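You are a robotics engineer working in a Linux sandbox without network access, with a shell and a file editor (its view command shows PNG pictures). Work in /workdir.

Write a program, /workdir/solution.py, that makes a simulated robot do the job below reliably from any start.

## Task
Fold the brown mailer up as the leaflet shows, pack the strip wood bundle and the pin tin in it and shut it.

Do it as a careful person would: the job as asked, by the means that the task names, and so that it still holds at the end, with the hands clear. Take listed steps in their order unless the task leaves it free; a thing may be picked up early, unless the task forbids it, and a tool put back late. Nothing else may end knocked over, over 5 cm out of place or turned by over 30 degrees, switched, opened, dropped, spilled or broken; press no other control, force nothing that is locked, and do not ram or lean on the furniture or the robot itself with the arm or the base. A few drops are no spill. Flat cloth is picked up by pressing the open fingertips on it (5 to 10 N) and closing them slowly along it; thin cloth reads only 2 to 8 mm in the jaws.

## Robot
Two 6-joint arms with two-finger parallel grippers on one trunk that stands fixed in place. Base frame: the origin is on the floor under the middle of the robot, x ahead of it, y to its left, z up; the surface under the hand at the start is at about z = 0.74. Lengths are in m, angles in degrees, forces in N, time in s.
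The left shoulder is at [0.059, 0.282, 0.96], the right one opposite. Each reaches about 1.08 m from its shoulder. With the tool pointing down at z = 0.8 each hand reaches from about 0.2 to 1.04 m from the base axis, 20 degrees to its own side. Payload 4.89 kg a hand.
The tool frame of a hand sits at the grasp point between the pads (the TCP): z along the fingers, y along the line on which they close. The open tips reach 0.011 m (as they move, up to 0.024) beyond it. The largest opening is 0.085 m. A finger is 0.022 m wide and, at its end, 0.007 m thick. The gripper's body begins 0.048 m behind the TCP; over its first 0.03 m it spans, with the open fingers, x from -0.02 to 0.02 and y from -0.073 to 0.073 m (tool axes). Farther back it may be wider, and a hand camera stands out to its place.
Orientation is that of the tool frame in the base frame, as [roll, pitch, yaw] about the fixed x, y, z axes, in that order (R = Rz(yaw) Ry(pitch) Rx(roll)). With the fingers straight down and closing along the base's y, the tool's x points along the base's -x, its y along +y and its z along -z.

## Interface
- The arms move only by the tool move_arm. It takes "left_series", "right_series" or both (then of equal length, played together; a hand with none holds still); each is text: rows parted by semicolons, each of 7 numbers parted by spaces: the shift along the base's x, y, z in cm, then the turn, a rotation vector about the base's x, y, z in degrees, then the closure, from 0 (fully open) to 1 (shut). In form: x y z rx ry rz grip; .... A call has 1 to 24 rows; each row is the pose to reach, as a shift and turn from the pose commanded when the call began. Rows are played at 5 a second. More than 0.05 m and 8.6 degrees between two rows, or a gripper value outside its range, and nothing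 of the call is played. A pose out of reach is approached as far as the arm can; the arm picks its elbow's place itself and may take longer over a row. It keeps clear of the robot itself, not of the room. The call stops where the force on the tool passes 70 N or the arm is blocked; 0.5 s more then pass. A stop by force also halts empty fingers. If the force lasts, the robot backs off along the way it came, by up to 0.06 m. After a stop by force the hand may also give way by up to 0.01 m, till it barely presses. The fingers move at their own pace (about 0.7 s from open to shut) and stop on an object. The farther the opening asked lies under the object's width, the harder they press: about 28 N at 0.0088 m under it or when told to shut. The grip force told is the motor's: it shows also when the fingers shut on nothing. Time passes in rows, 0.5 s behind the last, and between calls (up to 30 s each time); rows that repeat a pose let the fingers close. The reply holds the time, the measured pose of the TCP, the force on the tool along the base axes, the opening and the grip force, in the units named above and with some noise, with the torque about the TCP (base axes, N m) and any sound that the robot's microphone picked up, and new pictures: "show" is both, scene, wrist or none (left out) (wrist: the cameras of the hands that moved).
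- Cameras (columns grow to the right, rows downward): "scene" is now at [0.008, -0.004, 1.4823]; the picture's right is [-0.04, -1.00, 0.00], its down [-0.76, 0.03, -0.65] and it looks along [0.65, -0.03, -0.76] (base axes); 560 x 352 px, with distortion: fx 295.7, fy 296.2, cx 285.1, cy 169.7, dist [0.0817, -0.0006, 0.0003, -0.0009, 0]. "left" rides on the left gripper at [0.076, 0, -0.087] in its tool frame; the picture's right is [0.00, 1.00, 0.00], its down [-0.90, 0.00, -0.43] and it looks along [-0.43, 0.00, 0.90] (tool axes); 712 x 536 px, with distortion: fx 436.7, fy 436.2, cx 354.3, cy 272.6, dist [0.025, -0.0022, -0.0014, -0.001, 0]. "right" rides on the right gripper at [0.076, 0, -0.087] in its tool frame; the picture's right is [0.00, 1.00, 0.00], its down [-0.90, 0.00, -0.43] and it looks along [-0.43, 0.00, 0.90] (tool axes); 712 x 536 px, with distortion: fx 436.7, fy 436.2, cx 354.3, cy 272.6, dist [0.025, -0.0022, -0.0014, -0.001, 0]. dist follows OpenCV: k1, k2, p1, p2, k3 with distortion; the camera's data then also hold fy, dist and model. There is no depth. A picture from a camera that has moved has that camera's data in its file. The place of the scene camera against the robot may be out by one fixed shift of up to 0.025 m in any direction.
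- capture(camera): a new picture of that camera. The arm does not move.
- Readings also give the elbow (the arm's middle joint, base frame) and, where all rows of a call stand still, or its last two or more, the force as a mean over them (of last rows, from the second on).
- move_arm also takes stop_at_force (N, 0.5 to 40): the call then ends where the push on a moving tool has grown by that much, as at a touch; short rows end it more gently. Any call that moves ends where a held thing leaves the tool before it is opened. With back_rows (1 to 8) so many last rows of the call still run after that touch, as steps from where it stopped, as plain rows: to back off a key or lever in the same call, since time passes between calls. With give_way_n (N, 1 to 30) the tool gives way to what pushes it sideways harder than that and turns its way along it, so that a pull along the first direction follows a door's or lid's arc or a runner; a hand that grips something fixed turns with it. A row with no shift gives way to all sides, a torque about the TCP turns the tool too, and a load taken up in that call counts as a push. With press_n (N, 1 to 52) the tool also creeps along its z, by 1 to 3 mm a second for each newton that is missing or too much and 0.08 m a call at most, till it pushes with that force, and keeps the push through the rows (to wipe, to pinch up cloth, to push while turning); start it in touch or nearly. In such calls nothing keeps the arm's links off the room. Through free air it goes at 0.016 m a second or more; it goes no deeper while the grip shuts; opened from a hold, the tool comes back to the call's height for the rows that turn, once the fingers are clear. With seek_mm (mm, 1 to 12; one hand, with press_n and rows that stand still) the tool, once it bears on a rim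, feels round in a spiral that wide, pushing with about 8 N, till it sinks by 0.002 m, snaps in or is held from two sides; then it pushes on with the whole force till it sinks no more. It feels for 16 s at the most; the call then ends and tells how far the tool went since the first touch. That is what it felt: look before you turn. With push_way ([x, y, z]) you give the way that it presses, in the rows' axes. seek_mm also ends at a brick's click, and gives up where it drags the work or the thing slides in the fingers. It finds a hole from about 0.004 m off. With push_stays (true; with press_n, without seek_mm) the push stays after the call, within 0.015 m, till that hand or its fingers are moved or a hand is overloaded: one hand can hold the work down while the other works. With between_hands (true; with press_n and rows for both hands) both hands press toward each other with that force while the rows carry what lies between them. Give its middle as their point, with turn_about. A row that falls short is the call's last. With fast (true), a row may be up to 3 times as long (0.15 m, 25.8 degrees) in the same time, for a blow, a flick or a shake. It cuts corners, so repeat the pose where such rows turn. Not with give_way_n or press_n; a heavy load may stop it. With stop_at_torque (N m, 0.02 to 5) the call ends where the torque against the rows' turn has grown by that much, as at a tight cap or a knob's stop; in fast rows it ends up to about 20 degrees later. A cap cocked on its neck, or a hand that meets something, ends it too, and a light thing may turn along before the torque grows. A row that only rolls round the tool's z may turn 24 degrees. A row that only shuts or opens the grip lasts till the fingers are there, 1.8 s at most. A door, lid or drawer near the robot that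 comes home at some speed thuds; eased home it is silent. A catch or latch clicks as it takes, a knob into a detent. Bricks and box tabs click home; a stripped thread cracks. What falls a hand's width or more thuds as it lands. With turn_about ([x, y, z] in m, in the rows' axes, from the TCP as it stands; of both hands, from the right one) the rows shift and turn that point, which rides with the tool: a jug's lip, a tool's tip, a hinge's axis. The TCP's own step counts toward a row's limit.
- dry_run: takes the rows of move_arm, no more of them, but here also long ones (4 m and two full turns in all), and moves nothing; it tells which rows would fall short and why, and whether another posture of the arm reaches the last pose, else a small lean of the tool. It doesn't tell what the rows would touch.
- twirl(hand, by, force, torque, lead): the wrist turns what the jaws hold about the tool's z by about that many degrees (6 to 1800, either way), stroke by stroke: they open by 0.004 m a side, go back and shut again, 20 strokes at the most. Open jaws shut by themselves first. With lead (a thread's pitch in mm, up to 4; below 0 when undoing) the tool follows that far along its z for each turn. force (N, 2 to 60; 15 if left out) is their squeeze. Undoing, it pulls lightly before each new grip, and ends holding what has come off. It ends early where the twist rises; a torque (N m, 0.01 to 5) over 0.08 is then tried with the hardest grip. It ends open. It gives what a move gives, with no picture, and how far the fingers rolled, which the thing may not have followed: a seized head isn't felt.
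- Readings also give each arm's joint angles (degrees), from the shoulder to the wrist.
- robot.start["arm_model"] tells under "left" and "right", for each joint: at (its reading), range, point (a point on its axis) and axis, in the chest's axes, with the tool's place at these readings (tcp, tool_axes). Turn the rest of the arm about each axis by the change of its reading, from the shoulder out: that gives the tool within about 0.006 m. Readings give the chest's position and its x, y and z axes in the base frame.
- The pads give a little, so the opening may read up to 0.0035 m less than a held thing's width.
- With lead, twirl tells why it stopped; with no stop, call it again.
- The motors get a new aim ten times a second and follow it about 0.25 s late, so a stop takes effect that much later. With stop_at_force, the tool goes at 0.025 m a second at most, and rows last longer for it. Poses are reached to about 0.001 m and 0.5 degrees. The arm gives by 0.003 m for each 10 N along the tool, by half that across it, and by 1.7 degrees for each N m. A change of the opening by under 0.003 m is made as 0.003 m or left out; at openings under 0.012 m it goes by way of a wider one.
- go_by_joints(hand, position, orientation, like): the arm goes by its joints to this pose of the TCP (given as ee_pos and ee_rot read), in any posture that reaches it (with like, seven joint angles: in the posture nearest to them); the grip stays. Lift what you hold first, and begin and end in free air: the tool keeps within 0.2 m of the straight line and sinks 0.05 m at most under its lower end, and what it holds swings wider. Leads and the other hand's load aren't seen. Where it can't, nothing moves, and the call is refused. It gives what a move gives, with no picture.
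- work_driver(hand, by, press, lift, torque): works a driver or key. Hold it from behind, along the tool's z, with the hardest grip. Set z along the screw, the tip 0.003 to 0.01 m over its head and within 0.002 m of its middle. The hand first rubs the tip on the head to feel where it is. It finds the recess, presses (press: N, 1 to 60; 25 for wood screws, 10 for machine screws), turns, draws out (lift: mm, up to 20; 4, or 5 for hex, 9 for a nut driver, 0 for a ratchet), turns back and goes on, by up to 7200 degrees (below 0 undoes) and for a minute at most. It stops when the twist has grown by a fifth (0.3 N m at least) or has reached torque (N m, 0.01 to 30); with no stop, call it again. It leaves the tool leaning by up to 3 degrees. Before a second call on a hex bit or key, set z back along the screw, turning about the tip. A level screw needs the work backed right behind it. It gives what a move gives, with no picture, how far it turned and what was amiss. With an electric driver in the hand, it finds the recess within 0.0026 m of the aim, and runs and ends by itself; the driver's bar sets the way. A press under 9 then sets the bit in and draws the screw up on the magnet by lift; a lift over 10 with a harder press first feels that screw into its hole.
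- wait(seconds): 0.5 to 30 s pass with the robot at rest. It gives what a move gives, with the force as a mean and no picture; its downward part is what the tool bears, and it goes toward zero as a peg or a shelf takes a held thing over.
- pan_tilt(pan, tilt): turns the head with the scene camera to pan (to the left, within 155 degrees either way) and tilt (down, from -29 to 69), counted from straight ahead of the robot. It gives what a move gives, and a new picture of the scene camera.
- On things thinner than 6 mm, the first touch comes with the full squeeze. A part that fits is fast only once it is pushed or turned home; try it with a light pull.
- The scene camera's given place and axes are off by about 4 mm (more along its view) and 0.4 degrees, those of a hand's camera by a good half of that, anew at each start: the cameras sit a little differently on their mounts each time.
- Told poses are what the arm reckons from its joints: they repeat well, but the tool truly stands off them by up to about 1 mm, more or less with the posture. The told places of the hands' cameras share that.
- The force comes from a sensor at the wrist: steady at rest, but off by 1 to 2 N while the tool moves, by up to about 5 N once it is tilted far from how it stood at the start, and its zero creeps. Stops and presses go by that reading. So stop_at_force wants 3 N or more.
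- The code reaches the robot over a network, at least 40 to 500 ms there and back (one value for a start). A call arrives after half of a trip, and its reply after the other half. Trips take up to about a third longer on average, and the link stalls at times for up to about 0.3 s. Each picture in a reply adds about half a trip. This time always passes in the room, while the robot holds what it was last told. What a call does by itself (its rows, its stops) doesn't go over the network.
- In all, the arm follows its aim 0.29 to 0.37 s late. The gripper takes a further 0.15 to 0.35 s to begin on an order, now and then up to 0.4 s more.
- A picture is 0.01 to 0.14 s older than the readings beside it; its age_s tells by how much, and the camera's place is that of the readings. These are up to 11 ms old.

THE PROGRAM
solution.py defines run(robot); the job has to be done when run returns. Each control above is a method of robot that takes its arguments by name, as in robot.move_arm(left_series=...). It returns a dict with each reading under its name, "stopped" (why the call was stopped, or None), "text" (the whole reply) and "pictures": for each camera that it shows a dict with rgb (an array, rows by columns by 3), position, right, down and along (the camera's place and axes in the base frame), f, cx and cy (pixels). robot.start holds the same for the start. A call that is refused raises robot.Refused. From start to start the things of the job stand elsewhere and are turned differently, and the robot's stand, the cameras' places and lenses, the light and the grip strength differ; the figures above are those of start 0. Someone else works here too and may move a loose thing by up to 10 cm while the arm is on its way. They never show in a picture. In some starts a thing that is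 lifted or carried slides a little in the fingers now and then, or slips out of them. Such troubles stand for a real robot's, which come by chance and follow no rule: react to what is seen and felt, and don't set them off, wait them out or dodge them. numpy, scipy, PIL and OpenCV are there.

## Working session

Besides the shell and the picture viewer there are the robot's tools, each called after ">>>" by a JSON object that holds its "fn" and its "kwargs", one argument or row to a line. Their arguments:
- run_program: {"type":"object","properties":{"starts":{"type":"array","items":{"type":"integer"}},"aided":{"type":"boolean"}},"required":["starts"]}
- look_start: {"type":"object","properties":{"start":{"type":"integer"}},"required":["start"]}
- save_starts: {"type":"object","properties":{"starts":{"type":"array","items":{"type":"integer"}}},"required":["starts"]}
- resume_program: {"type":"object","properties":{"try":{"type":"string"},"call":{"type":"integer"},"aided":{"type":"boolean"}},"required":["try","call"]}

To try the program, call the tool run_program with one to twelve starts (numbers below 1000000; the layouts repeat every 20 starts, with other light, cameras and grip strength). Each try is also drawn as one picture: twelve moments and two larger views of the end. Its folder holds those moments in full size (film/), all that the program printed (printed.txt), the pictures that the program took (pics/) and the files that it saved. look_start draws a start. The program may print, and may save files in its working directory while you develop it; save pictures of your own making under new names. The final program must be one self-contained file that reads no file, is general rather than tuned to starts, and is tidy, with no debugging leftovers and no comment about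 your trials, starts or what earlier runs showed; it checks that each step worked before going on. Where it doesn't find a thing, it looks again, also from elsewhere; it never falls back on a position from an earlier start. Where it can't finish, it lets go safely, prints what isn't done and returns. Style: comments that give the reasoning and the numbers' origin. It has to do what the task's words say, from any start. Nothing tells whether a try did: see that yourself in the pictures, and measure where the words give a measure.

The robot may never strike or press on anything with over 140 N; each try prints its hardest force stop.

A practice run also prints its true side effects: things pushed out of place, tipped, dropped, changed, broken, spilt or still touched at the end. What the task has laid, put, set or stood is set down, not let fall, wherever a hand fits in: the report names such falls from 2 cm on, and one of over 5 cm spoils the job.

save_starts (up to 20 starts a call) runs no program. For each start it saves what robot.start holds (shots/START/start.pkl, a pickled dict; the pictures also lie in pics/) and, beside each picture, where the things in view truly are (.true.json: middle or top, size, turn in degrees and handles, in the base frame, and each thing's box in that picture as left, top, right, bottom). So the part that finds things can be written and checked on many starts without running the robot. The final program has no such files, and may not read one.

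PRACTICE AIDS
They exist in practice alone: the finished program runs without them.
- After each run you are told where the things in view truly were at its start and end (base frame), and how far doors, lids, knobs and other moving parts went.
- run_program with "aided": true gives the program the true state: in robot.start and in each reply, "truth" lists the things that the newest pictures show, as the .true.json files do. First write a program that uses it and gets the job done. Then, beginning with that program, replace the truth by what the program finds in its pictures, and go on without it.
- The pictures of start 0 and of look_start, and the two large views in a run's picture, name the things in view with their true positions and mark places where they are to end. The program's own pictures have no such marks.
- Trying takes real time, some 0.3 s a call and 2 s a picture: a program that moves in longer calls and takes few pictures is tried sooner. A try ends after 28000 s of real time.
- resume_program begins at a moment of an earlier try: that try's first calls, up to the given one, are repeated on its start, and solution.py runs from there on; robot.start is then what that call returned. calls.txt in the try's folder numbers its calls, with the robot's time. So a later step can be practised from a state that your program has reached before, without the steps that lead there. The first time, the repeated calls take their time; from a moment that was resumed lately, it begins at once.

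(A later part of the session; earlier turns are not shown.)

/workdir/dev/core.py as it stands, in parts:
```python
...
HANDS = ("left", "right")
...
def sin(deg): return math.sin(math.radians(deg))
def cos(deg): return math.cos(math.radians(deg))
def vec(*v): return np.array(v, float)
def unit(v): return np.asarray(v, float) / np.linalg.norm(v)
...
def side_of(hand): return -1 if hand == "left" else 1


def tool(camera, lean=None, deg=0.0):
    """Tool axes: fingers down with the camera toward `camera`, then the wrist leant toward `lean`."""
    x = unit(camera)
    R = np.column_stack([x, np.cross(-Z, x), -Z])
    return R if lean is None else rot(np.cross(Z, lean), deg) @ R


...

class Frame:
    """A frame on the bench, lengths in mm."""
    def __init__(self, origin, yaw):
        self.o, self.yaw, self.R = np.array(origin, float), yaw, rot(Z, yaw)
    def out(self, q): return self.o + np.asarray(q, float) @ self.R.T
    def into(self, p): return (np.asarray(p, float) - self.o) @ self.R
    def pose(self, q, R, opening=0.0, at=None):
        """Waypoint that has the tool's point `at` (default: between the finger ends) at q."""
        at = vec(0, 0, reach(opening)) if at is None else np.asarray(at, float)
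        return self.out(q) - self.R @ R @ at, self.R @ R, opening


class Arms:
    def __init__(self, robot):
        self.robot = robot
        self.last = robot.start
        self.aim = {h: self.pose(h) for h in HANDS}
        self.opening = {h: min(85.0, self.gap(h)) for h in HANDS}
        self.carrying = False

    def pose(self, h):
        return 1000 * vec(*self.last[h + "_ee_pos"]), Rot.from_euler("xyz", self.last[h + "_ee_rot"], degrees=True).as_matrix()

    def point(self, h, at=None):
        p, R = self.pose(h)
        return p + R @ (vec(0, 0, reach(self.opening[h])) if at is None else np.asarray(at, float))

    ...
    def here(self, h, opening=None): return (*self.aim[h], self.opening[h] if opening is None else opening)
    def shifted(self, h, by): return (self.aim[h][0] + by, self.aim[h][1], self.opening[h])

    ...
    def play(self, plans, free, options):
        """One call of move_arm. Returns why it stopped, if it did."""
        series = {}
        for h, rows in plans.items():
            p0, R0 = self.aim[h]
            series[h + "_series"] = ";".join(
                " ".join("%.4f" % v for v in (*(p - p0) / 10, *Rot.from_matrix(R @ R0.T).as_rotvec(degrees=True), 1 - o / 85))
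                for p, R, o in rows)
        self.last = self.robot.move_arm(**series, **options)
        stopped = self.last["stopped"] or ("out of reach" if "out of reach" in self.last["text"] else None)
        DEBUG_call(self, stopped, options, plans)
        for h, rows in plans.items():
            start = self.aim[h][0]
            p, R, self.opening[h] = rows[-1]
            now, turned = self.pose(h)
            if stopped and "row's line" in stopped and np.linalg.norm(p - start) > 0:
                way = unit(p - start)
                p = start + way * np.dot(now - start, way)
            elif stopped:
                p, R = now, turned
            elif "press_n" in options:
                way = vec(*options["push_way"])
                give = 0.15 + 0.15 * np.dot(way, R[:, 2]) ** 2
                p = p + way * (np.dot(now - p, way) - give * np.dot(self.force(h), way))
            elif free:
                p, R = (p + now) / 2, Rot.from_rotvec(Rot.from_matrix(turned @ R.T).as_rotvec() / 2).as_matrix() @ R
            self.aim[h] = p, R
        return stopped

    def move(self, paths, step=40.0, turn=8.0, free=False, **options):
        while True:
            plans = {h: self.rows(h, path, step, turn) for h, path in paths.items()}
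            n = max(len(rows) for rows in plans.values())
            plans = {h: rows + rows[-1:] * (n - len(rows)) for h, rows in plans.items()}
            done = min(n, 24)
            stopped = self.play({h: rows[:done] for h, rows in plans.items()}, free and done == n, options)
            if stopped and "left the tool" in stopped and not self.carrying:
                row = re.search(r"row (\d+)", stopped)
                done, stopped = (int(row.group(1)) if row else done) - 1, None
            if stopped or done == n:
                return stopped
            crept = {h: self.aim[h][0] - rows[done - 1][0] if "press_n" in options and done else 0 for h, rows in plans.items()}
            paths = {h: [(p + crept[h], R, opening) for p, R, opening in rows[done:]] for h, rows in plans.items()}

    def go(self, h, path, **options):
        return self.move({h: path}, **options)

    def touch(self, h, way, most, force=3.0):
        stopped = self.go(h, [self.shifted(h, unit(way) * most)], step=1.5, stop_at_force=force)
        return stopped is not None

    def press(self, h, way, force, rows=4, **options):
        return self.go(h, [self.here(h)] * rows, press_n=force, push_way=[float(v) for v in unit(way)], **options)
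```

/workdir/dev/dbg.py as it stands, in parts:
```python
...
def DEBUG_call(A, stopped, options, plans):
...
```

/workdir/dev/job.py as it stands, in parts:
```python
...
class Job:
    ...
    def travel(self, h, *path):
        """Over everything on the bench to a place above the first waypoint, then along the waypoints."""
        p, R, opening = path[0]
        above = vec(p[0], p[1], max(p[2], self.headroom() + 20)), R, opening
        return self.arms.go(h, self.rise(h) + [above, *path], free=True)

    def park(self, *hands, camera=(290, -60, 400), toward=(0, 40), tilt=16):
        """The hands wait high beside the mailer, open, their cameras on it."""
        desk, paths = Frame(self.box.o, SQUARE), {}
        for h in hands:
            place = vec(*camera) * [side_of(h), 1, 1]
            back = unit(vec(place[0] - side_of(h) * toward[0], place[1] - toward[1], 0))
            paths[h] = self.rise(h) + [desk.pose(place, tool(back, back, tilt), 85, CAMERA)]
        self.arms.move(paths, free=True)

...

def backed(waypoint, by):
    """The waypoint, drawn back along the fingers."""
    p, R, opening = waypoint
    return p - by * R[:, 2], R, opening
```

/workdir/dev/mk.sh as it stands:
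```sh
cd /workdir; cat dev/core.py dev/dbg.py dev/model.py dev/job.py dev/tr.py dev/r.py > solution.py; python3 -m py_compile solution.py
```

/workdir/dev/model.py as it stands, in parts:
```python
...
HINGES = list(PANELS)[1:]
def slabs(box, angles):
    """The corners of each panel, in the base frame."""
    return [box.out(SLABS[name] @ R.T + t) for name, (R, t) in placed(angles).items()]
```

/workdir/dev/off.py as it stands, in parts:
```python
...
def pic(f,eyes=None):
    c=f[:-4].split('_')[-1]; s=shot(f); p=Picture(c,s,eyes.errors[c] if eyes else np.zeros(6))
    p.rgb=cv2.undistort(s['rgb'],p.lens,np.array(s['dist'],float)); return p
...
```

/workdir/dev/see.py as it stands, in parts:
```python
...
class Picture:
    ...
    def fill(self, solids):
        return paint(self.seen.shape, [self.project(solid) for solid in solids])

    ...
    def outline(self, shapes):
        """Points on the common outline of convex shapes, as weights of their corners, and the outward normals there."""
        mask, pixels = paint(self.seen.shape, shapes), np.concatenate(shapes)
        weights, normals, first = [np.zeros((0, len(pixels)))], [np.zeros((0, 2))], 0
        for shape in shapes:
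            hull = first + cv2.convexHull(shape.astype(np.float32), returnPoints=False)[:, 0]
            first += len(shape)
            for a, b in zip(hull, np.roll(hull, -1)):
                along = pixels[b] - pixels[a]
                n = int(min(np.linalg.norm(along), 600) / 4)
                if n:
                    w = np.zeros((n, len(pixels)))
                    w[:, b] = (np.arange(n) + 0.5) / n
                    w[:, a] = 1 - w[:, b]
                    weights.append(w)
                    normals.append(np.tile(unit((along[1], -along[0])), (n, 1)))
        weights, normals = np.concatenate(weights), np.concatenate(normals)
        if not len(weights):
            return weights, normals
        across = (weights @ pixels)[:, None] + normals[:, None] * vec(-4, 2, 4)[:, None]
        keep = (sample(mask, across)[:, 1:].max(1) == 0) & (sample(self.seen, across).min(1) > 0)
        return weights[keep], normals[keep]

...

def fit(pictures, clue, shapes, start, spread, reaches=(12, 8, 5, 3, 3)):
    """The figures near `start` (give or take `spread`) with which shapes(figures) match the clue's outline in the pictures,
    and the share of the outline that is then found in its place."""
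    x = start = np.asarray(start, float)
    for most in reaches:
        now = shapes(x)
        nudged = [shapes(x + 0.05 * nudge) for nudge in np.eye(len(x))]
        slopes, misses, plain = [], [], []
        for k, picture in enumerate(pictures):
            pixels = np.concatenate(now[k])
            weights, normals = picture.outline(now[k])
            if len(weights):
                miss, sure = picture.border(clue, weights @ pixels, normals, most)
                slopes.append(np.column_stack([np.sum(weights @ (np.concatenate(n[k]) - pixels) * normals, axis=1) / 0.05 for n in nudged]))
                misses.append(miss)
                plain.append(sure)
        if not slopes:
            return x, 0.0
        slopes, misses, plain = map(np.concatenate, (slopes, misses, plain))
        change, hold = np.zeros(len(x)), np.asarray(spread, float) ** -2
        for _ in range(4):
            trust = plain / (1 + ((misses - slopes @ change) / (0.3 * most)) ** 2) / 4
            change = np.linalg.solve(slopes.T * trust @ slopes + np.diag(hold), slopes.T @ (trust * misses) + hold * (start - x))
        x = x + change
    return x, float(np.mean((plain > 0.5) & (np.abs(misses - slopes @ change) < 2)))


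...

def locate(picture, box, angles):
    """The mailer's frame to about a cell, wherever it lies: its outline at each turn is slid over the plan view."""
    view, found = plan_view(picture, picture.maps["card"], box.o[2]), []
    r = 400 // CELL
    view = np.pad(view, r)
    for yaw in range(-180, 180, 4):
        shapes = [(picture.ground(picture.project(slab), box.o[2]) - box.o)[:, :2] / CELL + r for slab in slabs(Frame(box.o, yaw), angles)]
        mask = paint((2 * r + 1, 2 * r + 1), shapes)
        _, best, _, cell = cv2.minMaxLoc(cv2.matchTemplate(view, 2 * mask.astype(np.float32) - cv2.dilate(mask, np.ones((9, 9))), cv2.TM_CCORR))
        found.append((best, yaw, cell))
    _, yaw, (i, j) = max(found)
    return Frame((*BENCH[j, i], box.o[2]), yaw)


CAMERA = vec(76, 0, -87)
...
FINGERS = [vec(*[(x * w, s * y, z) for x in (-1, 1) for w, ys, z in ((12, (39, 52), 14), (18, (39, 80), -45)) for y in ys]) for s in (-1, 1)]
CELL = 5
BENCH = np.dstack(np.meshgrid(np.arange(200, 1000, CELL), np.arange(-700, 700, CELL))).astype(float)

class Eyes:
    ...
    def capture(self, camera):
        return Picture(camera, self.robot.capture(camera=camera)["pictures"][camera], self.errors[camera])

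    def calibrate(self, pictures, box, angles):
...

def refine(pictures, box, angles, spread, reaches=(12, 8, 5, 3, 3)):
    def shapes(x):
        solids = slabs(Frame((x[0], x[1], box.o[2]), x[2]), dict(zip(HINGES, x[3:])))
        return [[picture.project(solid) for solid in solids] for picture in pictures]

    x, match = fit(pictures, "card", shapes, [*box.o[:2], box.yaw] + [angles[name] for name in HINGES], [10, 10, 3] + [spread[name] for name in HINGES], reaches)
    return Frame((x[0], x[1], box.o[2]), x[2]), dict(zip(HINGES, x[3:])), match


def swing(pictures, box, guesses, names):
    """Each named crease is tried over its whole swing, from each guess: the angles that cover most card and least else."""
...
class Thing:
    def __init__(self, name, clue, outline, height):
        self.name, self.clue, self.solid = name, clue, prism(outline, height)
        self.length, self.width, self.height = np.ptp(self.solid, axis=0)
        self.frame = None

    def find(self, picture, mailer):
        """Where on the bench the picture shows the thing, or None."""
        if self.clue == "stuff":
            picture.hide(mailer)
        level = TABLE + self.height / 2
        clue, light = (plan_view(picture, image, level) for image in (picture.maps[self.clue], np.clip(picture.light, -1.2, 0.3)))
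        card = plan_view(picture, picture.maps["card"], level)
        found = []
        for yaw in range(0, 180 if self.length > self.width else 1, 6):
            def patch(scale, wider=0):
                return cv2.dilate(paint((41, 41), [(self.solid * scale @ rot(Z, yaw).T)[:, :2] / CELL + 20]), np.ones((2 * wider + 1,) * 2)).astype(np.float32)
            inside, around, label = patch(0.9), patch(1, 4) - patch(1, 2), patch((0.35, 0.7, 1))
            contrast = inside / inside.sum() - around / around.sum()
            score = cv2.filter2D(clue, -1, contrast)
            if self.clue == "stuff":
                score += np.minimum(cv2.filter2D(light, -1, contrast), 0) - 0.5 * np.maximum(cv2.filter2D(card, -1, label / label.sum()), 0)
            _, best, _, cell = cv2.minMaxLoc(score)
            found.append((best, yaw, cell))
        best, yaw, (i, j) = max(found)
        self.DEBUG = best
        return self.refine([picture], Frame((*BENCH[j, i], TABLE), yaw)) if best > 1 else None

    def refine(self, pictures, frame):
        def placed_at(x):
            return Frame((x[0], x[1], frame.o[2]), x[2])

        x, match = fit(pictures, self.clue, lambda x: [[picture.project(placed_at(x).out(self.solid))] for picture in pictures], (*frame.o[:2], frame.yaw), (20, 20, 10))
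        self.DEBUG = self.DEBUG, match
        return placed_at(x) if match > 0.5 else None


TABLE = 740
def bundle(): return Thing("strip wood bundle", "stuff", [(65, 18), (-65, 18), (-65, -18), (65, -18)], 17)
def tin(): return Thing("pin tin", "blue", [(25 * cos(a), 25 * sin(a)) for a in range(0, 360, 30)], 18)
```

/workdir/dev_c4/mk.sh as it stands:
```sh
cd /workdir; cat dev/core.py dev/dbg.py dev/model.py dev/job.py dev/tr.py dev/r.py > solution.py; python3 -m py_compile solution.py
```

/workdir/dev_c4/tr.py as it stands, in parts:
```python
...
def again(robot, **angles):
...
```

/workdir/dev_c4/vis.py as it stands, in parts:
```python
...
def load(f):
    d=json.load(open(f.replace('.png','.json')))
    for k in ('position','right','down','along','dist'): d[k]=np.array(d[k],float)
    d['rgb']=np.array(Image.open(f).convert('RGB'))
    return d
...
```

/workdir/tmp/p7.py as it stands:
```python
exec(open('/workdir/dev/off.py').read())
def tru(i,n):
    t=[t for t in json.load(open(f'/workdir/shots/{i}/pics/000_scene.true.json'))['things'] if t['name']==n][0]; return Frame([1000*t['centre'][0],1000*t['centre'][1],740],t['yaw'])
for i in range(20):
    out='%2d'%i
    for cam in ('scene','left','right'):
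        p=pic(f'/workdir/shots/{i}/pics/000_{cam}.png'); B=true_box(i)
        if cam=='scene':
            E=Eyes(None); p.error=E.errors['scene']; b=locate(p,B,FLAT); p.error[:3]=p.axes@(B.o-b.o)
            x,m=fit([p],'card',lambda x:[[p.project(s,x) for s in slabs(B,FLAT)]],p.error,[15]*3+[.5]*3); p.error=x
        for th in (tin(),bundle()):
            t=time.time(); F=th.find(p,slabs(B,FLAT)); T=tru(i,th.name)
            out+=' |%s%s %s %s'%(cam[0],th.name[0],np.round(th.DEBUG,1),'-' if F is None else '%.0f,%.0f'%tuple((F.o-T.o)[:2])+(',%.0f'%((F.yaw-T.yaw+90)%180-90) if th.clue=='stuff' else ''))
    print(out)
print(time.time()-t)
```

```bash
cd /workdir; rm -rf dev_c5; cp -r dev dev_c5
python3 - <<'E'
import re
s=open('dev/core.py').read()
s=s.replace('''class Arms:
''','''class Mishap(Exception):
    """Something didn't go as planned: the hands let go, and the robot looks before it tries again."""


class Arms:
''')
s=s.replace('''        DEBUG_call(self, stopped, options, plans)
''','')
s=s.replace('''            if stopped or done == n:
                return stopped
''','''            if stopped and "as was asked" not in stopped:
                raise Mishap(stopped)
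            if stopped or done == n:
                return stopped is not None
''')
s=s.replace('''        stopped = self.go(h, [self.shifted(h, unit(way) * most)], step=1.5, stop_at_force=force)
        return stopped is not None
''','''        return self.go(h, [self.shifted(h, unit(way) * most)], step=1.5, stop_at_force=force)
''')
s=s.replace('''        return self.go(h, [self.here(h)] * rows, press_n''','''        self.go(h, [self.here(h)] * rows, press_n''')
s=s.replace('''class Frame:
''','''def backed(waypoint, by):
    """The waypoint, drawn back along the fingers."""
    p, R, opening = waypoint
    return p - by * R[:, 2], R, opening


def corners(opening):
    """Corners of the finger ends in tool axes, counted from the middle between them."""
    g = opening / 2
    return vec(*[(x, s * y, z) for x in (-11, 11) for s in (-1, 1) for y, z in ((g, 0), (g + 6.5, 0), (g + 12.5, -5))])


class Frame:
''')
open('dev/core.py','w').write(s)

s=open('dev/see.py').read()
s=s.replace("n = int(min(np.linalg.norm(along), 600) / 4)","n = round(min(np.linalg.norm(along), 600) / 4 + 0.1)")
s=s.replace("        self.DEBUG = best\n","").replace("        self.DEBUG = self.DEBUG, match\n","")
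s=s.replace("if best > 1 else None","if best > 1.25 else None")
s=s.replace('''def locate(picture, box, angles):''','''def locate(picture, box, angles, swivel=180):''')
s=s.replace("for yaw in range(-180, 180, 4):","for yaw in box.yaw + np.arange(-swivel, swivel, 4):")
s=s.replace("return Frame((*BENCH[j, i], box.o[2]), yaw)","return Frame((*BENCH[j, i], box.o[2]), (yaw + 180) % 360 - 180)")
s=s.replace('''

TABLE = 740
def bundle(): return Thing("strip wood bundle", "stuff", [(65, 18), (-65, 18), (-65, -18), (65, -18)], 17)
def tin(): return Thing("pin tin", "blue", [(25 * cos(a), 25 * sin(a)) for a in range(0, 360, 30)], 18)
''','')
s=s.replace("CELL = 5\n","TABLE = 740\nCELL = 5\n")
s=s.replace("        self.frame = None\n","        self.frame, self.packed = None, False\n")
open('dev/see.py','w').write(s)
E
cat > dev/bench.py <<'E'


# ---------------------------------------------------------------- getting about and looking
BASE = Frame((0, 0, 0), 0)
SQUARE = -90
SIDE_VIEW = (290, -60, 400), (0, 40), 16
FRONT_VIEW = (150, -130, 420), (150, 100), 0


class Moved(Mishap):
    """A thing isn't where it was last seen."""


class Bench:
    def __init__(self, robot):
        self.robot, self.arms, self.eyes = robot, Arms(robot), Eyes(robot)
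        self.box = None
        self.angles = dict.fromkeys(HINGES, 0.0)
        self.expected = {}
        self.pictures = {}
        self.bundle = Thing("strip wood bundle", "stuff", [(65, 18), (-65, 18), (-65, -18), (65, -18)], 17)
        self.tin = Thing("pin tin", "blue", [(25 * cos(a), 25 * sin(a)) for a in range(0, 360, 30)], 18)

    def headroom(self):
        """A height at which the finger ends pass over the mailer, as it was seen or as the step leaves it."""
        solids = slabs(self.box, self.angles) + slabs(self.box, {**self.angles, **self.expected})
        return max(np.concatenate(solids)[:, 2].max(), TABLE + 62) + 35

    def rise(self, h):
        A = self.arms
        return [A.shifted(h, max(self.headroom() - A.point(h)[2], 0) * Z)]

    def travel(self, h, *path):
        """Over everything on the bench to a place above the first waypoint, then along the waypoints."""
        p, R, opening = path[0]
        above = vec(p[0], p[1], max(p[2], self.headroom() + 20)), R, opening
        self.arms.go(h, self.rise(h) + [above, *path], free=True)

    def park(self, *hands, view=SIDE_VIEW):
        """The hands wait high beside the mailer, open, their cameras on it."""
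        (u, v, z), toward, tilt = view
        desk, paths = Frame(self.box.o, SQUARE), {}
        for h in hands:
            s = side_of(h)
            back = unit((s * (u - toward[0]), v - toward[1], 0))
            goal = desk.pose(vec(s * u, v, z), tool(back, back, tilt), 85, CAMERA)
            if np.linalg.norm(goal[0] - self.arms.aim[h][0]) > 5:
                paths[h] = self.rise(h) + [goal]
        if paths:
            self.arms.move(paths, free=True)

    def both_views(self, view=SIDE_VIEW):
        self.park(*HANDS, view=view)
        self.pictures = {h: self.eyes.capture(h) for h in HANDS}
        return list(self.pictures.values())

    def head_views(self):
        yield self.eyes.capture("scene")
        for pan, tilt in ((25, 50), (-25, 50), (0, 62), (0, 50)):
            self.robot.pan_tilt(pan=pan, tilt=tilt)
            yield self.eyes.capture("scene")

    def survey(self):
        """Finds the blank from the head, then fits it and all three cameras' errors to five pictures."""
        for head in self.head_views():
            head.error[:] = 0
            self.box = rough = locate(head, Frame((600, 0, TABLE), SQUARE), self.angles)
            if refine([head], rough, self.angles, [])[2] < 0.4:
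                continue
            pictures = self.both_views(FRONT_VIEW) + self.both_views()
            self.box = locate(pictures[-1], rough, self.angles, 40)
            head.error[:3] = head.axes @ (self.box.o - rough.o)
            self.box, match = self.eyes.calibrate(pictures + [head], self.box, self.angles)
            if match > 0.8:
                return
        raise Mishap("the flat mailer wasn't found")

    def look(self):
        """Measures where the mailer stands and how far each crease is folded."""
        worked, self.expected = self.expected, {}
        guesses = [{**self.angles, **worked}, self.angles]
        bent = [name for name in HINGES if name in worked or abs(self.angles[name]) > 5]
        for attempt, view in enumerate((SIDE_VIEW, SIDE_VIEW, FRONT_VIEW, SIDE_VIEW)):
            self.expected = worked
            pictures = self.both_views(view)
            box, angles, match = refine(pictures, self.box, swing(pictures, self.box, guesses, bent if attempt else list(worked)), bent)
            if match > 0.8 and view is SIDE_VIEW:
                self.box, self.angles, self.expected = box, angles, {}
                return
            fits = [refine(pictures, locate(picture, locate(picture, self.box, guess, 48), guess, 12), guess, bent) for picture in pictures for guess in guesses]
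            self.box = max([(box, angles, match)] + fits, key=lambda found: found[2])[0]
        raise Mishap("the mailer isn't in a shape that is known")

    def watch(self, h):
        """The waiting hand's camera hasn't moved since the last look: card where there was none means that the mailer has."""
        before, now = self.pictures[h], self.eyes.capture(h)
        mailer = before.fill(slabs(self.box, self.angles))
        fresh = (cv2.dilate(mailer, np.ones((61, 61))) > mailer) & (now.maps["card"] > 0.5) & (before.maps["card"] < -0.5)
        if cv2.erode(fresh.astype(np.uint8), np.ones((3, 3))).sum() > 150:
            raise Moved("the mailer was moved")

    def search(self, thing):
        def views():
            yield self.eyes.capture("scene")
            yield from self.both_views(FRONT_VIEW)
            yield from self.head_views()

        for picture in views():
            thing.frame = thing.find(picture, slabs(self.box, self.angles))
            if thing.frame:
                return
        raise Mishap("the %s wasn't found" % thing.name)
E
python3 - <<'E'
s=open('/workdir/dev/see.py').read()
s=s.replace('''def refine(pictures, box, angles, spread, reaches=(12, 8, 5, 3, 3)):
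''','''def refine(pictures, box, angles, bent):
''')
s=s.replace("[10, 10, 3] + [spread[name] for name in HINGES], reaches)","[10, 10, 3] + [8 if name in bent else 0.7 for name in HINGES])")
s=s.replace("def fit(pictures, clue, shapes, start, spread, reaches=(12, 8, 5, 3, 3)):","def fit(pictures, clue, shapes, start, spread):")
s=s.replace("    for most in reaches:\n","    for most in (12, 8, 5, 3, 3):\n")
open('/workdir/dev/see.py','w').write(s)
E
```

```text
(no output)
```

```bash
cd /workdir; cat >> dev/off.py <<'E'
def bundle(): return Thing("strip wood bundle", "stuff", [(65, 18), (-65, 18), (-65, -18), (65, -18)], 17)
def tin(): return Thing("pin tin", "blue", [(25 * cos(a), 25 * sin(a)) for a in range(0, 360, 30)], 18)
E
python3 tmp/p7.py; python3 - <<'E'
import json
for i in range(20):
    T={t['name']:t for t in json.load(open(f'/workdir/shots/{i}/pics/000_scene.true.json'))['things']}
    m=T['brown mailer']; import numpy as np
    print(i,m['centre'][:2],m['yaw'],[ (np.round(1000*(np.array(T[n]['centre'])-m['centre']))[:2].tolist()) for n in ('strip wood bundle','pin tin')])
E
```

```text
 0 |sp 2,-0 |ss -0,2,-2 |lp - |ls 3,-0,-1 |rp -0,1 |rs -
 1 |sp -1,2 |ss -1,-1,1 |lp - |ls - |rp - |rs -
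 2 |sp -2,3 |ss 0,-5,-3 |lp - |ls 1,1,-0 |rp -1,0 |rs -
 3 |sp -1,1 |ss -0,1,1 |lp - |ls -0,3,-0 |rp 3,0 |rs -
 4 |sp -3,5 |ss 1,-1,1 |lp - |ls 3,4,-1 |rp 2,1 |rs -
 5 |sp 0,3 |ss -0,-2,3 |lp - |ls 2,0,-1 |rp 4,2 |rs -
 6 |sp -0,3 |ss 1,-0,-1 |lp - |ls - |rp -2,-1 |rs -
 7 |sp -1,3 |ss 4,-2,4 |lp - |ls - |rp - |rs -
 8 |sp -1,2 |ss 0,-3,-2 |lp - |ls -0,-1,-1 |rp -2,-2 |rs -
 9 |sp 2,1 |ss -0,-1,3 |lp - |ls 0,4,0 |rp 1,-1 |rs -
10 |sp 1,1 |ss -0,3,1 |lp - |ls -3,1,-0 |rp -2,5 |rs -
11 |sp 2,-0 |ss -2,-1,-4 |lp - |ls -1,-2,-0 |rp -4,-0 |rs -
12 |sp -2,2 |ss 1,-1,-1 |lp - |ls -4,4,-0 |rp - |rs -
13 |sp - |ss 0,-3,4 |lp - |ls - |rp -1,-1 |rs -
14 |sp -0,1 |ss 3,-1,-1 |lp - |ls -1,-1,-0 |rp - |rs -
15 |sp -2,2 |ss -0,-2,1 |lp - |ls -2,1,-0 |rp -6,3 |rs -
16 |sp -0,3 |ss 1,-0,1 |lp - |ls 0,-2,-0 |rp -2,-2 |rs -
17 |sp -1,0 |ss -2,-4,2 |lp - |ls -3,-1,-1 |rp -3,-3 |rs -
18 |sp -3,0 |ss 1,-1,-1 |lp - |ls 1,3,1 |rp 2,4 |rs -
19 |sp -3,3 |ss 2,-4,3 |lp - |ls -1,2,-0 |rp -1,0 |rs -
0.16928553581237793
0 [0.615, 0.001] -133.0 [[96.0, 257.0], [37.0, -358.0]]
1 [0.487, -0.027] -107.0 [[10.0, 312.0], [53.0, -335.0]]
2 [0.632, -0.118] -107.0 [[40.0, 313.0], [67.0, -298.0]]
3 [0.637, -0.011] -114.0 [[22.0, 295.0], [63.0, -310.0]]
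4 [0.635, -0.137] -92.0 [[89.0, 319.0], [63.0, -324.0]]
5 [0.632, -0.063] -102.0 [[101.0, 294.0], [37.0, -316.0]]
6 [0.479, 0.011] -108.0 [[50.0, 279.0], [83.0, -360.0]]
7 [0.534, -0.075] -94.0 [[70.0, 357.0], [38.0, -264.0]]
8 [0.645, -0.105] -117.0 [[57.0, 329.0], [4.0, -238.0]]
9 [0.499, -0.092] -131.0 [[65.0, 348.0], [19.0, -243.0]]
10 [0.698, 0.056] -131.0 [[-29.0, 220.0], [14.0, -399.0]]
11 [0.55, -0.004] -115.0 [[123.0, 255.0], [44.0, -365.0]]
12 [0.428, -0.107] -125.0 [[85.0, 327.0], [54.0, -258.0]]
13 [0.592, -0.023] -120.0 [[-50.0, 245.0], [21.0, -392.0]]
14 [0.428, -0.046] -94.0 [[131.0, 271.0], [54.0, -352.0]]
15 [0.538, -0.083] -93.0 [[57.0, 345.0], [80.0, -263.0]]
16 [0.538, -0.011] -100.0 [[131.0, 280.0], [54.0, -305.0]]
17 [0.595, -0.174] -100.0 [[114.0, 343.0], [51.0, -251.0]]
18 [0.58, -0.063] -55.0 [[22.0, 313.0], [97.0, -289.0]]
19 [0.527, -0.079] -65.0 [[105.0, 361.0], [97.0, -272.0]]
```

>>> {"fn": "run_program", "kwargs": {
  "starts": [14,18],
  "aided": true
}}

```text
start 14: the program ran to its end; ended at 56 s after 51 calls; force stops 0; side effects: none; picture: runs/042_start14/film.png
truly, at the start (base frame, m): brown mailer middle [0.428, -0.046, 0.741], turned -94.0 degrees; strip wood bundle middle [0.559, 0.225, 0.749], turned -21.0 degrees; brown mailer inside top [0.432, -0.046, 0.743], turned -94.0 degrees; pin tin middle [0.482, -0.398, 0.749], turned -116.0 degrees; brown mailer left back ear middle [0.516, 0.064, 0.741], turned to 0.0 degrees (shut 90.0, open 0.0); brown mailer left lid wing middle [0.597, 0.05, 0.741], turned to 0.0 degrees (shut 90.0, open 0.0); brown mailer left wall top middle [0.439, 0.114, 0.741], turned to -0.0 degrees (shut 90.0, open 0.0); brown mailer left inner wall middle [0.441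, 0.147, 0.741], turned to -0.0 degrees (shut 90.0, open 0.0); brown mailer left outer wall middle [0.436, 0.081, 0.741], turned to -0.0 degrees (shut 90.0, open 0.0); brown mailer back wall middle [0.51, -0.051, 0.741], turned to -0.0 degrees (shut 90.0, open 0.0); brown mailer lid middle [0.59, -0.057, 0.741], turned to -0.0 degrees (shut 90.0, open 0.0); brown mailer left front ear middle [0.355, 0.075, 0.741], turned to -0.0 degrees (shut 90.0, open 0.0); brown mailer tuck flap middle [0.666, -0.062, 0.741], turned to -0.0 degrees (shut 90.0, open 0.0); brown mailer right inner wall middle [0.414, -0.239, 0.741], turned to -0.0 degrees (shut 90.0, open 0.0); brown mailer right lid wing middle [0.582, -0.163, 0.741], turned to 0.0 degrees (shut 90.0, open 0.0); brown mailer right back ear middle [0.5, -0.166, 0.741], turned to 0.0 degrees (shut 90.0, open 0.0)
truly, at the end (base frame, m): brown mailer middle [0.428, -0.046, 0.741], turned -94.0 degrees; strip wood bundle middle [0.546, 0.318, 0.749], turned -21.0 degrees; brown mailer inside top [0.432, -0.046, 0.743], turned -94.0 degrees; pin tin middle [0.482, -0.398, 0.749], turned -116.0 degrees; brown mailer right inner wall middle [0.414, -0.239, 0.741], turned to -0.0 degrees (shut 90.0, open 0.0); brown mailer left inner wall middle [0.441, 0.147, 0.741], turned to -0.0 degrees (shut 90.0, open 0.0); brown mailer right wall top middle [0.417, -0.206, 0.741], turned to -0.0 degrees (shut 90.0, open 0.0); brown mailer left wall top middle [0.439, 0.114, 0.741], turned to -0.0 degrees (shut 90.0, open 0.0); brown mailer right outer wall middle [0.419, -0.172, 0.741], turned to -0.0 degrees (shut 90.0, open 0.0); brown mailer left outer wall middle [0.436, 0.081, 0.741], turned to -0.0 degrees (shut 90.0, open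 0.0); brown mailer left front ear middle [0.355, 0.075, 0.741], turned to -0.0 degrees (shut 90.0, open 0.0); brown mailer right front ear middle [0.339, -0.155, 0.741], turned to -0.0 degrees (shut 90.0, open 0.0); brown mailer right back ear middle [0.5, -0.166, 0.741], turned to 0.0 degrees (shut 90.0, open 0.0); brown mailer left back ear middle [0.516, 0.064, 0.741], turned to 0.0 degrees (shut 90.0, open 0.0); brown mailer front wall middle [0.346, -0.04, 0.741], turned to 0.0 degrees (shut 90.0, open 0.0); brown mailer right lid wing middle [0.582, -0.163, 0.741], turned to 0.0 degrees (shut 90.0, open 0.0)
truly, parts that move: brown mailer left back ear turns from 90 (shut) to 0 (open) degrees: 0 at the start, 0 to 0 on the way, 0 at the end; brown mailer left lid wing turns from 90 (shut) to 0 (open) degrees: 0 at the start, 0 to 0 on the way, 0 at the end; brown mailer left wall top turns from 90 (shut) to 0 (open) degrees: -0 at the start, -0 to -0 on the way, -0 at the end; brown mailer left inner wall turns from 90 (shut) to 0 (open) degrees: -0 at the start, -0 to -0 on the way, -0 at the end; brown mailer left outer wall turns from 90 (shut) to 0 (open) degrees: -0 at the start, -0 to -0 on the way, -0 at the end; brown mailer back wall turns from 90 (shut) to 0 (open) degrees: -0 at the start, -0 to -0 on the way, -0 at the end; brown mailer lid turns from 90 (shut) to 0 (open) degrees: -0 at the start, -0 to -0 on the way, -0 at the end; brown mailer left front ear turns from 90 (shut) to 0 (open) degrees: -0 at the start, -0 to -0 on the way, -0 at the end
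   6 0.78 426,-46,-94 W0/0 E0/0/0/0 L0/0/0 R0/0/0 G0/0 LF0/0 
      strip woo [-276.  110.] 253 err [-3. -4.]
      pin tin [345.  78.] 94 err [-3.  2.]
      strip woo [-368.   91.] 253 err [-2. -4.]
  27 0.96 426,-46,-94 W0/0 E0/0/0/0 L0/0/0 R0/0/0 G0/0 LF0/0 
Trying to fold the front wall up: the mailer was moved
  33 0.96 426,-46,-94 W0/0 E0/0/0/0 L0/0/0 R0/0/0 G0/0 LF0/0 
      strip woo [-368.   91.] 253 err [-2. -4.]
      pin tin [344.  78.] 94 err [-3.  3.]
Trying to fold the front wall up: the mailer was moved
  41 0.96 426,-46,-94 W0/0 E0/0/0/0 L0/0/0 R0/0/0 G0/0 LF0/0 
      strip woo [-368.   91.] 254 err [-2. -4.]
      pin tin [344.  78.] 94 err [-3.  3.]
Trying to fold the front wall up: the mailer was moved
  48 0.96 426,-46,-94 W0/0 E0/0/0/0 L0/0/0 R0/0/0 G0/0 LF0/0 
      strip woo [-368.   91.] 254 err [-2. -4.]
      pin tin [345.  78.] 94 err [-3.  2.]
Trying to fold the front wall up: the mailer was moved
  55 0.96 426,-46,-94 W0/0 E0/0/0/0 L0/0/0 R0/0/0 G0/0 LF0/0 
      strip woo [-368.   91.] 253 err [-2. -4.]
      pin tin [345.  78.] 94 err [-3.  2.]
Stopped: four tries weren't enough to fold the front wall up. Not done: fold the front wall up, lift the back wall, fold the back wall up, fold the left ears in, fold the right ears in, lift the left side wall, lift the right side wall, lock the left side wall, lock the right side wall, fold the left wing, fold the right wing, pack the strip wood bundle, push the bundle to the back wall, pack the pin tin, fold the tuck flap, lead the wings inside, shut the lid.

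start 18: the program ran to its end; ended at 209 s after 132 calls; force stops 0; side effects: none; picture: runs/042_start18/film.png
truly, at the start (base frame, m): brown mailer middle [0.58, -0.063, 0.741], turned -55.0 degrees; strip wood bundle middle [0.602, 0.25, 0.749], turned 82.0 degrees; brown mailer inside top [0.584, -0.061, 0.743], turned -55.0 degrees; pin tin middle [0.677, -0.352, 0.749], turned -96.0 degrees; brown mailer left back ear middle [0.58, 0.078, 0.741], turned to 0.0 degrees (shut 90.0, open 0.0); brown mailer left inner wall middle [0.469, 0.095, 0.741], turned to -0.0 degrees (shut 90.0, open 0.0); brown mailer left wall top middle [0.488, 0.068, 0.741], turned to -0.0 degrees (shut 90.0, open 0.0); brown mailer right front ear middle [0.581, -0.203, 0.741], turned to -0.0 degrees (shut 90.0, open 0.0); brown mailer left outer wall middle [0.507, 0.041, 0.741], turned to -0.0 degrees (shut 90.0, open 0.0); brown mailer left lid wing middle [0.652, 0.118, 0.741], turned to 0.0 degrees (shut 90.0, open 0.0); brown mailer right wall top middle [0.673, -0.194, 0.741], turned to -0.0 degrees (shut 90.0, open 0.0); brown mailer right inner wall middle [0.692, -0.221, 0.741], turned to -0.0 degrees (shut 90.0, open 0.0); brown mailer left front ear middle [0.448, -0.015, 0.741], turned to -0.0 degrees (shut 90.0, open 0.0); brown mailer right outer wall middle [0.653, -0.166, 0.741], turned to -0.0 degrees (shut 90.0, open 0.0); brown mailer back wall middle [0.647, -0.016, 0.741], turned to -0.0 degrees (shut 90.0, open 0.0); brown mailer front wall middle [0.513, -0.11, 0.741], turned to 0.0 degrees (shut 90.0, open 0.0)
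truly, at the end (base frame, m): brown mailer middle [0.583, -0.063, 0.741], turned -90.0 degrees; strip wood bundle middle [0.604, 0.303, 0.749], turned 82.0 degrees; brown mailer inside top [0.587, -0.063, 0.743], turned -90.0 degrees; pin tin middle [0.674, -0.388, 0.749], turned -96.0 degrees; brown mailer left lid wing middle [0.68, 0.043, 0.838], turned to 0.1 degrees (shut 90.0, open 0.0); brown mailer right lid wing middle [0.679, -0.17, 0.838], turned to 1.4 degrees (shut 90.0, open 0.0); brown mailer left front ear middle [0.517, 0.047, 0.771], turned to -41.1 degrees (shut 90.0, open 0.0); brown mailer tuck flap middle [0.733, -0.063, 0.893], turned to -0.0 degrees (shut 90.0, open 0.0); brown mailer right front ear middle [0.517, -0.172, 0.771], turned to -40.5 degrees (shut 90.0, open 0.0); brown mailer left inner wall middle [0.584, 0.13, 0.742], turned to -0.0 degrees (shut 90.0, open 0.0); brown mailer left back ear middle [0.653, 0.047, 0.768], turned to -37.5 degrees (shut 90.0, open 0.0); brown mailer lid middle [0.679, -0.063, 0.838], turned to -34.6 degrees (shut 90.0, open 0.0); brown mailer left wall top middle [0.584, 0.097, 0.742], turned to -0.0 degrees (shut 90.0, open 0.0); brown mailer right back ear middle [0.653, -0.174, 0.768], turned to -37.5 degrees (shut 90.0, open 0.0); brown mailer left outer wall middle [0.584, 0.064, 0.742], turned to 0.0 degrees (shut 90.0, open 0.0); brown mailer right inner wall middle [0.583, -0.256, 0.742], turned to -0.0 degrees (shut 90.0, open 0.0)
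truly, parts that move: brown mailer left back ear turns from 90 (shut) to 0 (open) degrees: 0 at the start, -77.5 to 0 on the way, -37.5 at the end; brown mailer left inner wall turns from 90 (shut) to 0 (open) degrees: -0 at the start, -0 to -0 on the way, -0 at the end; brown mailer left wall top turns from 90 (shut) to 0 (open) degrees: -0 at the start, -0 to -0 on the way, -0 at the end; brown mailer right front ear turns from 90 (shut) to 0 (open) degrees: -0 at the start, -77.3 to -0 on the way, -40.5 at the end; brown mailer left outer wall turns from 90 (shut) to 0 (open) degrees: -0 at the start, -0 to -0 on the way, 0 at the end; brown mailer left lid wing turns from 90 (shut) to 0 (open) degrees: 0 at the start, 0 to 0.1 on the way, 0.1 at the end; brown mailer right wall top turns from 90 (shut) to 0 (open) degrees: -0 at the start, -0 to -0 on the way, 0 at the end; brown mailer right inner wall turns from 90 (shut) to 0 (open) degrees: -0 at the start, -0 to -0 on the way, -0 at the end
   5 0.74 582,-62,-55 W0/0 E0/0/0/0 L0/0/0 R0/0/0 G0/0 LF0/0 
      strip woo [-242.  197.] 138 err [ 3. -1.]
      pin tin [290. -88.] 55 err [-1.  2.]
      strip woo [-285.  230.] 138 err [3. 0.]
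  24 0.93 582,-62,-55 W0/0 E0/0/0/0 L0/0/0 R0/0/0 G0/0 LF0/0 
      pin tin [ 318. -111.] 55 err [-1.  2.]
  40 0.93 582,-62,-55 W-1/0 E0/0/0/0 L0/0/0 R0/0/0 G0/0 LF0/0 
  86 0.94 584,-62,-54 W90/0 E-40/0/-41/0 L0/0/0 R0/0/0 G0/0 LF0/-1 
 100 0.97 585,-61,-90 W89/0 E-40/0/-39/0 L0/0/0 R0/0/0 G0/0 LF0/0 
 144 0.92 585,-61,-90 W89/43 E-40/0/-39/-1 L0/0/0 R0/0/0 G0/0 LF1/0 
 179 0.94 585,-62,-90 W89/81 E-40/-39/-39/-39 L0/0/0 R0/0/0 G0/0 LF-35/0 
Trying to fold the left ears in: the mailer was moved
 187 0.95 585,-62,-90 W89/81 E-40/-39/-39/-39 L1/0/0 R0/0/0 G0/0 LF-34/0 
      strip woo [-364.   19.] 173 err [ 2. -1.]
      pin tin [324.  91.] 90 err [-1.  2.]
Trying to fold the left ears in: the mailer was moved
 194 0.95 585,-62,-90 W89/81 E-40/-40/-39/-38 L1/0/0 R0/0/0 G0/0 LF-35/0 
      strip woo [-364.   19.] 173 err [ 3. -1.]
      pin tin [324.  91.] 90 err [-1.  2.]
Trying to fold the left ears in: the mailer was moved
 201 0.94 585,-62,-90 W89/81 E-40/-39/-39/-38 L1/0/-1 R0/0/0 G0/0 LF-35/0 
      strip woo [-365.   19.] 173 err [3. 0.]
      pin tin [324.  91.] 90 err [-1.  2.]
Trying to fold the left ears in: the mailer was moved
 209 0.94 585,-62,-90 W89/81 E-40/-39/-39/-39 L1/-1/-1 R0/0/0 G0/0 LF-35/0 
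      strip woo [-364.   19.] 173 err [ 3. -1.]
      pin tin [324.  91.] 90 err [-1.  1.]
Stopped: four tries weren't enough to fold the left ears in. Not done: fold the left ears in, fold the right ears in, lift the left side wall, lift the right side wall, lock the left side wall, lock the right side wall, fold the left wing, fold the right wing, pack the strip wood bundle, push the bundle to the back wall, pack the pin tin, fold the tuck flap, lead the wings inside, shut the lid.
```

```bash
cd /workdir; grep -n "pic" runs/042_start14/log.txt | head -20; ls runs/042_start14/pics | head -40 | tr '\n' ' '; grep -n "watch" runs/042_start18/log.txt; grep -E "true|^ +[0-9]+ 0\.[0-9]+ " runs/042_start18/log.txt | head -20
```

```text
1:      pic 1 scene head_views
4:      pic 2 left both_views
5:      pic 3 right both_views
8:      pic 4 left both_views
9:      pic 5 right both_views
10:      pic 6 scene survey
13:      pic 7 scene views
15:      pic 8 scene views
19:      pic 9 left take
27:      pic 10 scene views
30:      pic 11 left both_views
31:      pic 12 right both_views
36:      pic 13 left watch
39:      pic 14 left both_views
40:      pic 15 right both_views
43:      pic 16 scene views
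45:      pic 17 scene views
49:      pic 18 left watch
52:      pic 19 left both_views
53:      pic 20 right both_views
000_left.json 000_left.png 000_right.json 000_right.png 000_scene.json 000_scene.png 001_scene.json 001_scene.png 003_left.json 003_left.png 004_right.json 004_right.png 007_left.json 007_left.png 008_right.json 008_right.png 009_scene.json 009_scene.png 010_scene.json 010_scene.png 011_scene.json 011_scene.png 013_left.json 013_left.png 023_scene.json 023_scene.png 025_left.json 025_left.png 026_right.json 026_right.png 029_left.json 029_left.png 031_left.json 031_left.png 032_right.json 032_right.png 033_scene.json 033_scene.png 034_scene.json 034_scene.png 52:      pic 17 right watch
77:      pic 20 right watch
88:      pic 23 right watch
112:      pic 26 right watch
130:      pic 29 left watch
144:      pic 34 left watch
158:      pic 39 left watch
172:      pic 44 left watch
   5 0.74 582,-62,-55 W0/0 E0/0/0/0 L0/0/0 R0/0/0 G0/0 LF0/0 
     true 580,-63,-55 W0/0 E0/0/0/? L0/0/0 R0/0/0 G0/? LF?/? str [-244.  195.    9.] pin [292. -88.   9.]
  24 0.93 582,-62,-55 W0/0 E0/0/0/0 L0/0/0 R0/0/0 G0/0 LF0/0 
     true 580,-63,-55 W0/0 E0/0/0/? L0/0/0 R0/0/0 G0/? LF?/? str [-286.  227.    9.] pin [292. -89.   9.]
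  40 0.93 582,-62,-55 W-1/0 E0/0/0/0 L0/0/0 R0/0/0 G0/0 LF0/0 
     true 580,-63,-55 W0/0 E0/0/0/? L0/0/0 R0/0/0 G0/? LF?/? str [-286.  227.    9.] pin [ 320. -112.    9.]
  86 0.94 584,-62,-54 W90/0 E-40/0/-41/0 L0/0/0 R0/0/0 G0/0 LF0/-1 
     true 582,-63,-54 W90/0 E-41/0/-40/? L0/0/0 R0/0/0 G0/? LF?/? str [-284.  230.    9.] pin [ 318. -118.    9.]
 100 0.97 585,-61,-90 W89/0 E-40/0/-39/0 L0/0/0 R0/0/0 G0/0 LF0/0 
     true 583,-62,-90 W90/? E-41/0/-40/0 L0/0/0 R0/0/0 G0/? LF?/? str [-364.   17.    9.] pin [326.  92.   9.]
 144 0.92 585,-61,-90 W89/43 E-40/0/-39/-1 L0/0/0 R0/0/0 G0/0 LF1/0 
     true 583,-63,-90 W?/? E-41/0/-40/0 L0/0/0 R0/0/0 G0/1 LF?/? str [-364.   16.    9.] pin [326.  92.   9.]
 179 0.94 585,-62,-90 W89/81 E-40/-39/-39/-39 L0/0/0 R0/0/0 G0/0 LF-35/0 
     true 583,-63,-90 W?/? E-41/-37/-40/-37 L?/0/0 R?/0/0 G0/1 LF-35/0 str [-365.   17.    9.] pin [326.  92.   9.]
 187 0.95 585,-62,-90 W89/81 E-40/-39/-39/-39 L1/0/0 R0/0/0 G0/0 LF-34/0 
     true 583,-63,-90 W?/? E-41/-37/-40/-37 L0/0/0 R?/?/0 G0/1 LF-35/0 str [-365.   16.    9.] pin [326.  92.   9.]
 194 0.95 585,-62,-90 W89/81 E-40/-40/-39/-38 L1/0/0 R0/0/0 G0/0 LF-35/0 
     true 583,-63,-90 W?/? E-41/-37/-40/-37 L0/0/0 R?/?/0 G0/1 LF-35/0 str [-365.   16.    9.] pin [326.  92.   9.]
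 201 0.94 585,-62,-90 W89/81 E-40/-39/-39/-38 L1/0/-1 R0/0/0 G0/0 LF-35/0 
     true 583,-63,-90 W?/? E-41/-37/-40/-37 L0/0/0 R?/?/0 G0/1 LF-35/0 str [-365.   16.    9.] pin [326.  92.   9.]
```

```bash
cd /workdir; ls runs/042_start18/pics/*_left.png | tail -8; cat > tmp/w1.py <<'E'
exec(open('/workdir/dev/off.py').read())
def w(run,a,b):
    p,q=pic(f'runs/{run}/pics/{a}.png'),pic(f'runs/{run}/pics/{b}.png')
    fresh=(q.maps['card']>.5)&(p.maps['card']<-.5)
    im=q.rgb.copy(); im[fresh]=(255,0,255)
    return np.hstack([p.rgb,im])
fs=sorted(glob.glob('runs/042_start18/pics/*_left.png'))
Image.fromarray(np.vstack([w('042_start14','025_left','029_left'),w('042_start18',os.path.basename(fs[-3])[:-4],os.path.basename(fs[-2])[:-4])])).save('tmp/a.png')
E
python3 tmp/w1.py
```

```text
runs/042_start18/pics/126_left.png
runs/042_start18/pics/129_left.png
runs/042_start18/pics/134_left.png
runs/042_start18/pics/137_left.png
runs/042_start18/pics/142_left.png
runs/042_start18/pics/145_left.png
runs/042_start18/pics/150_left.png
runs/042_start18/pics/153_left.png
```

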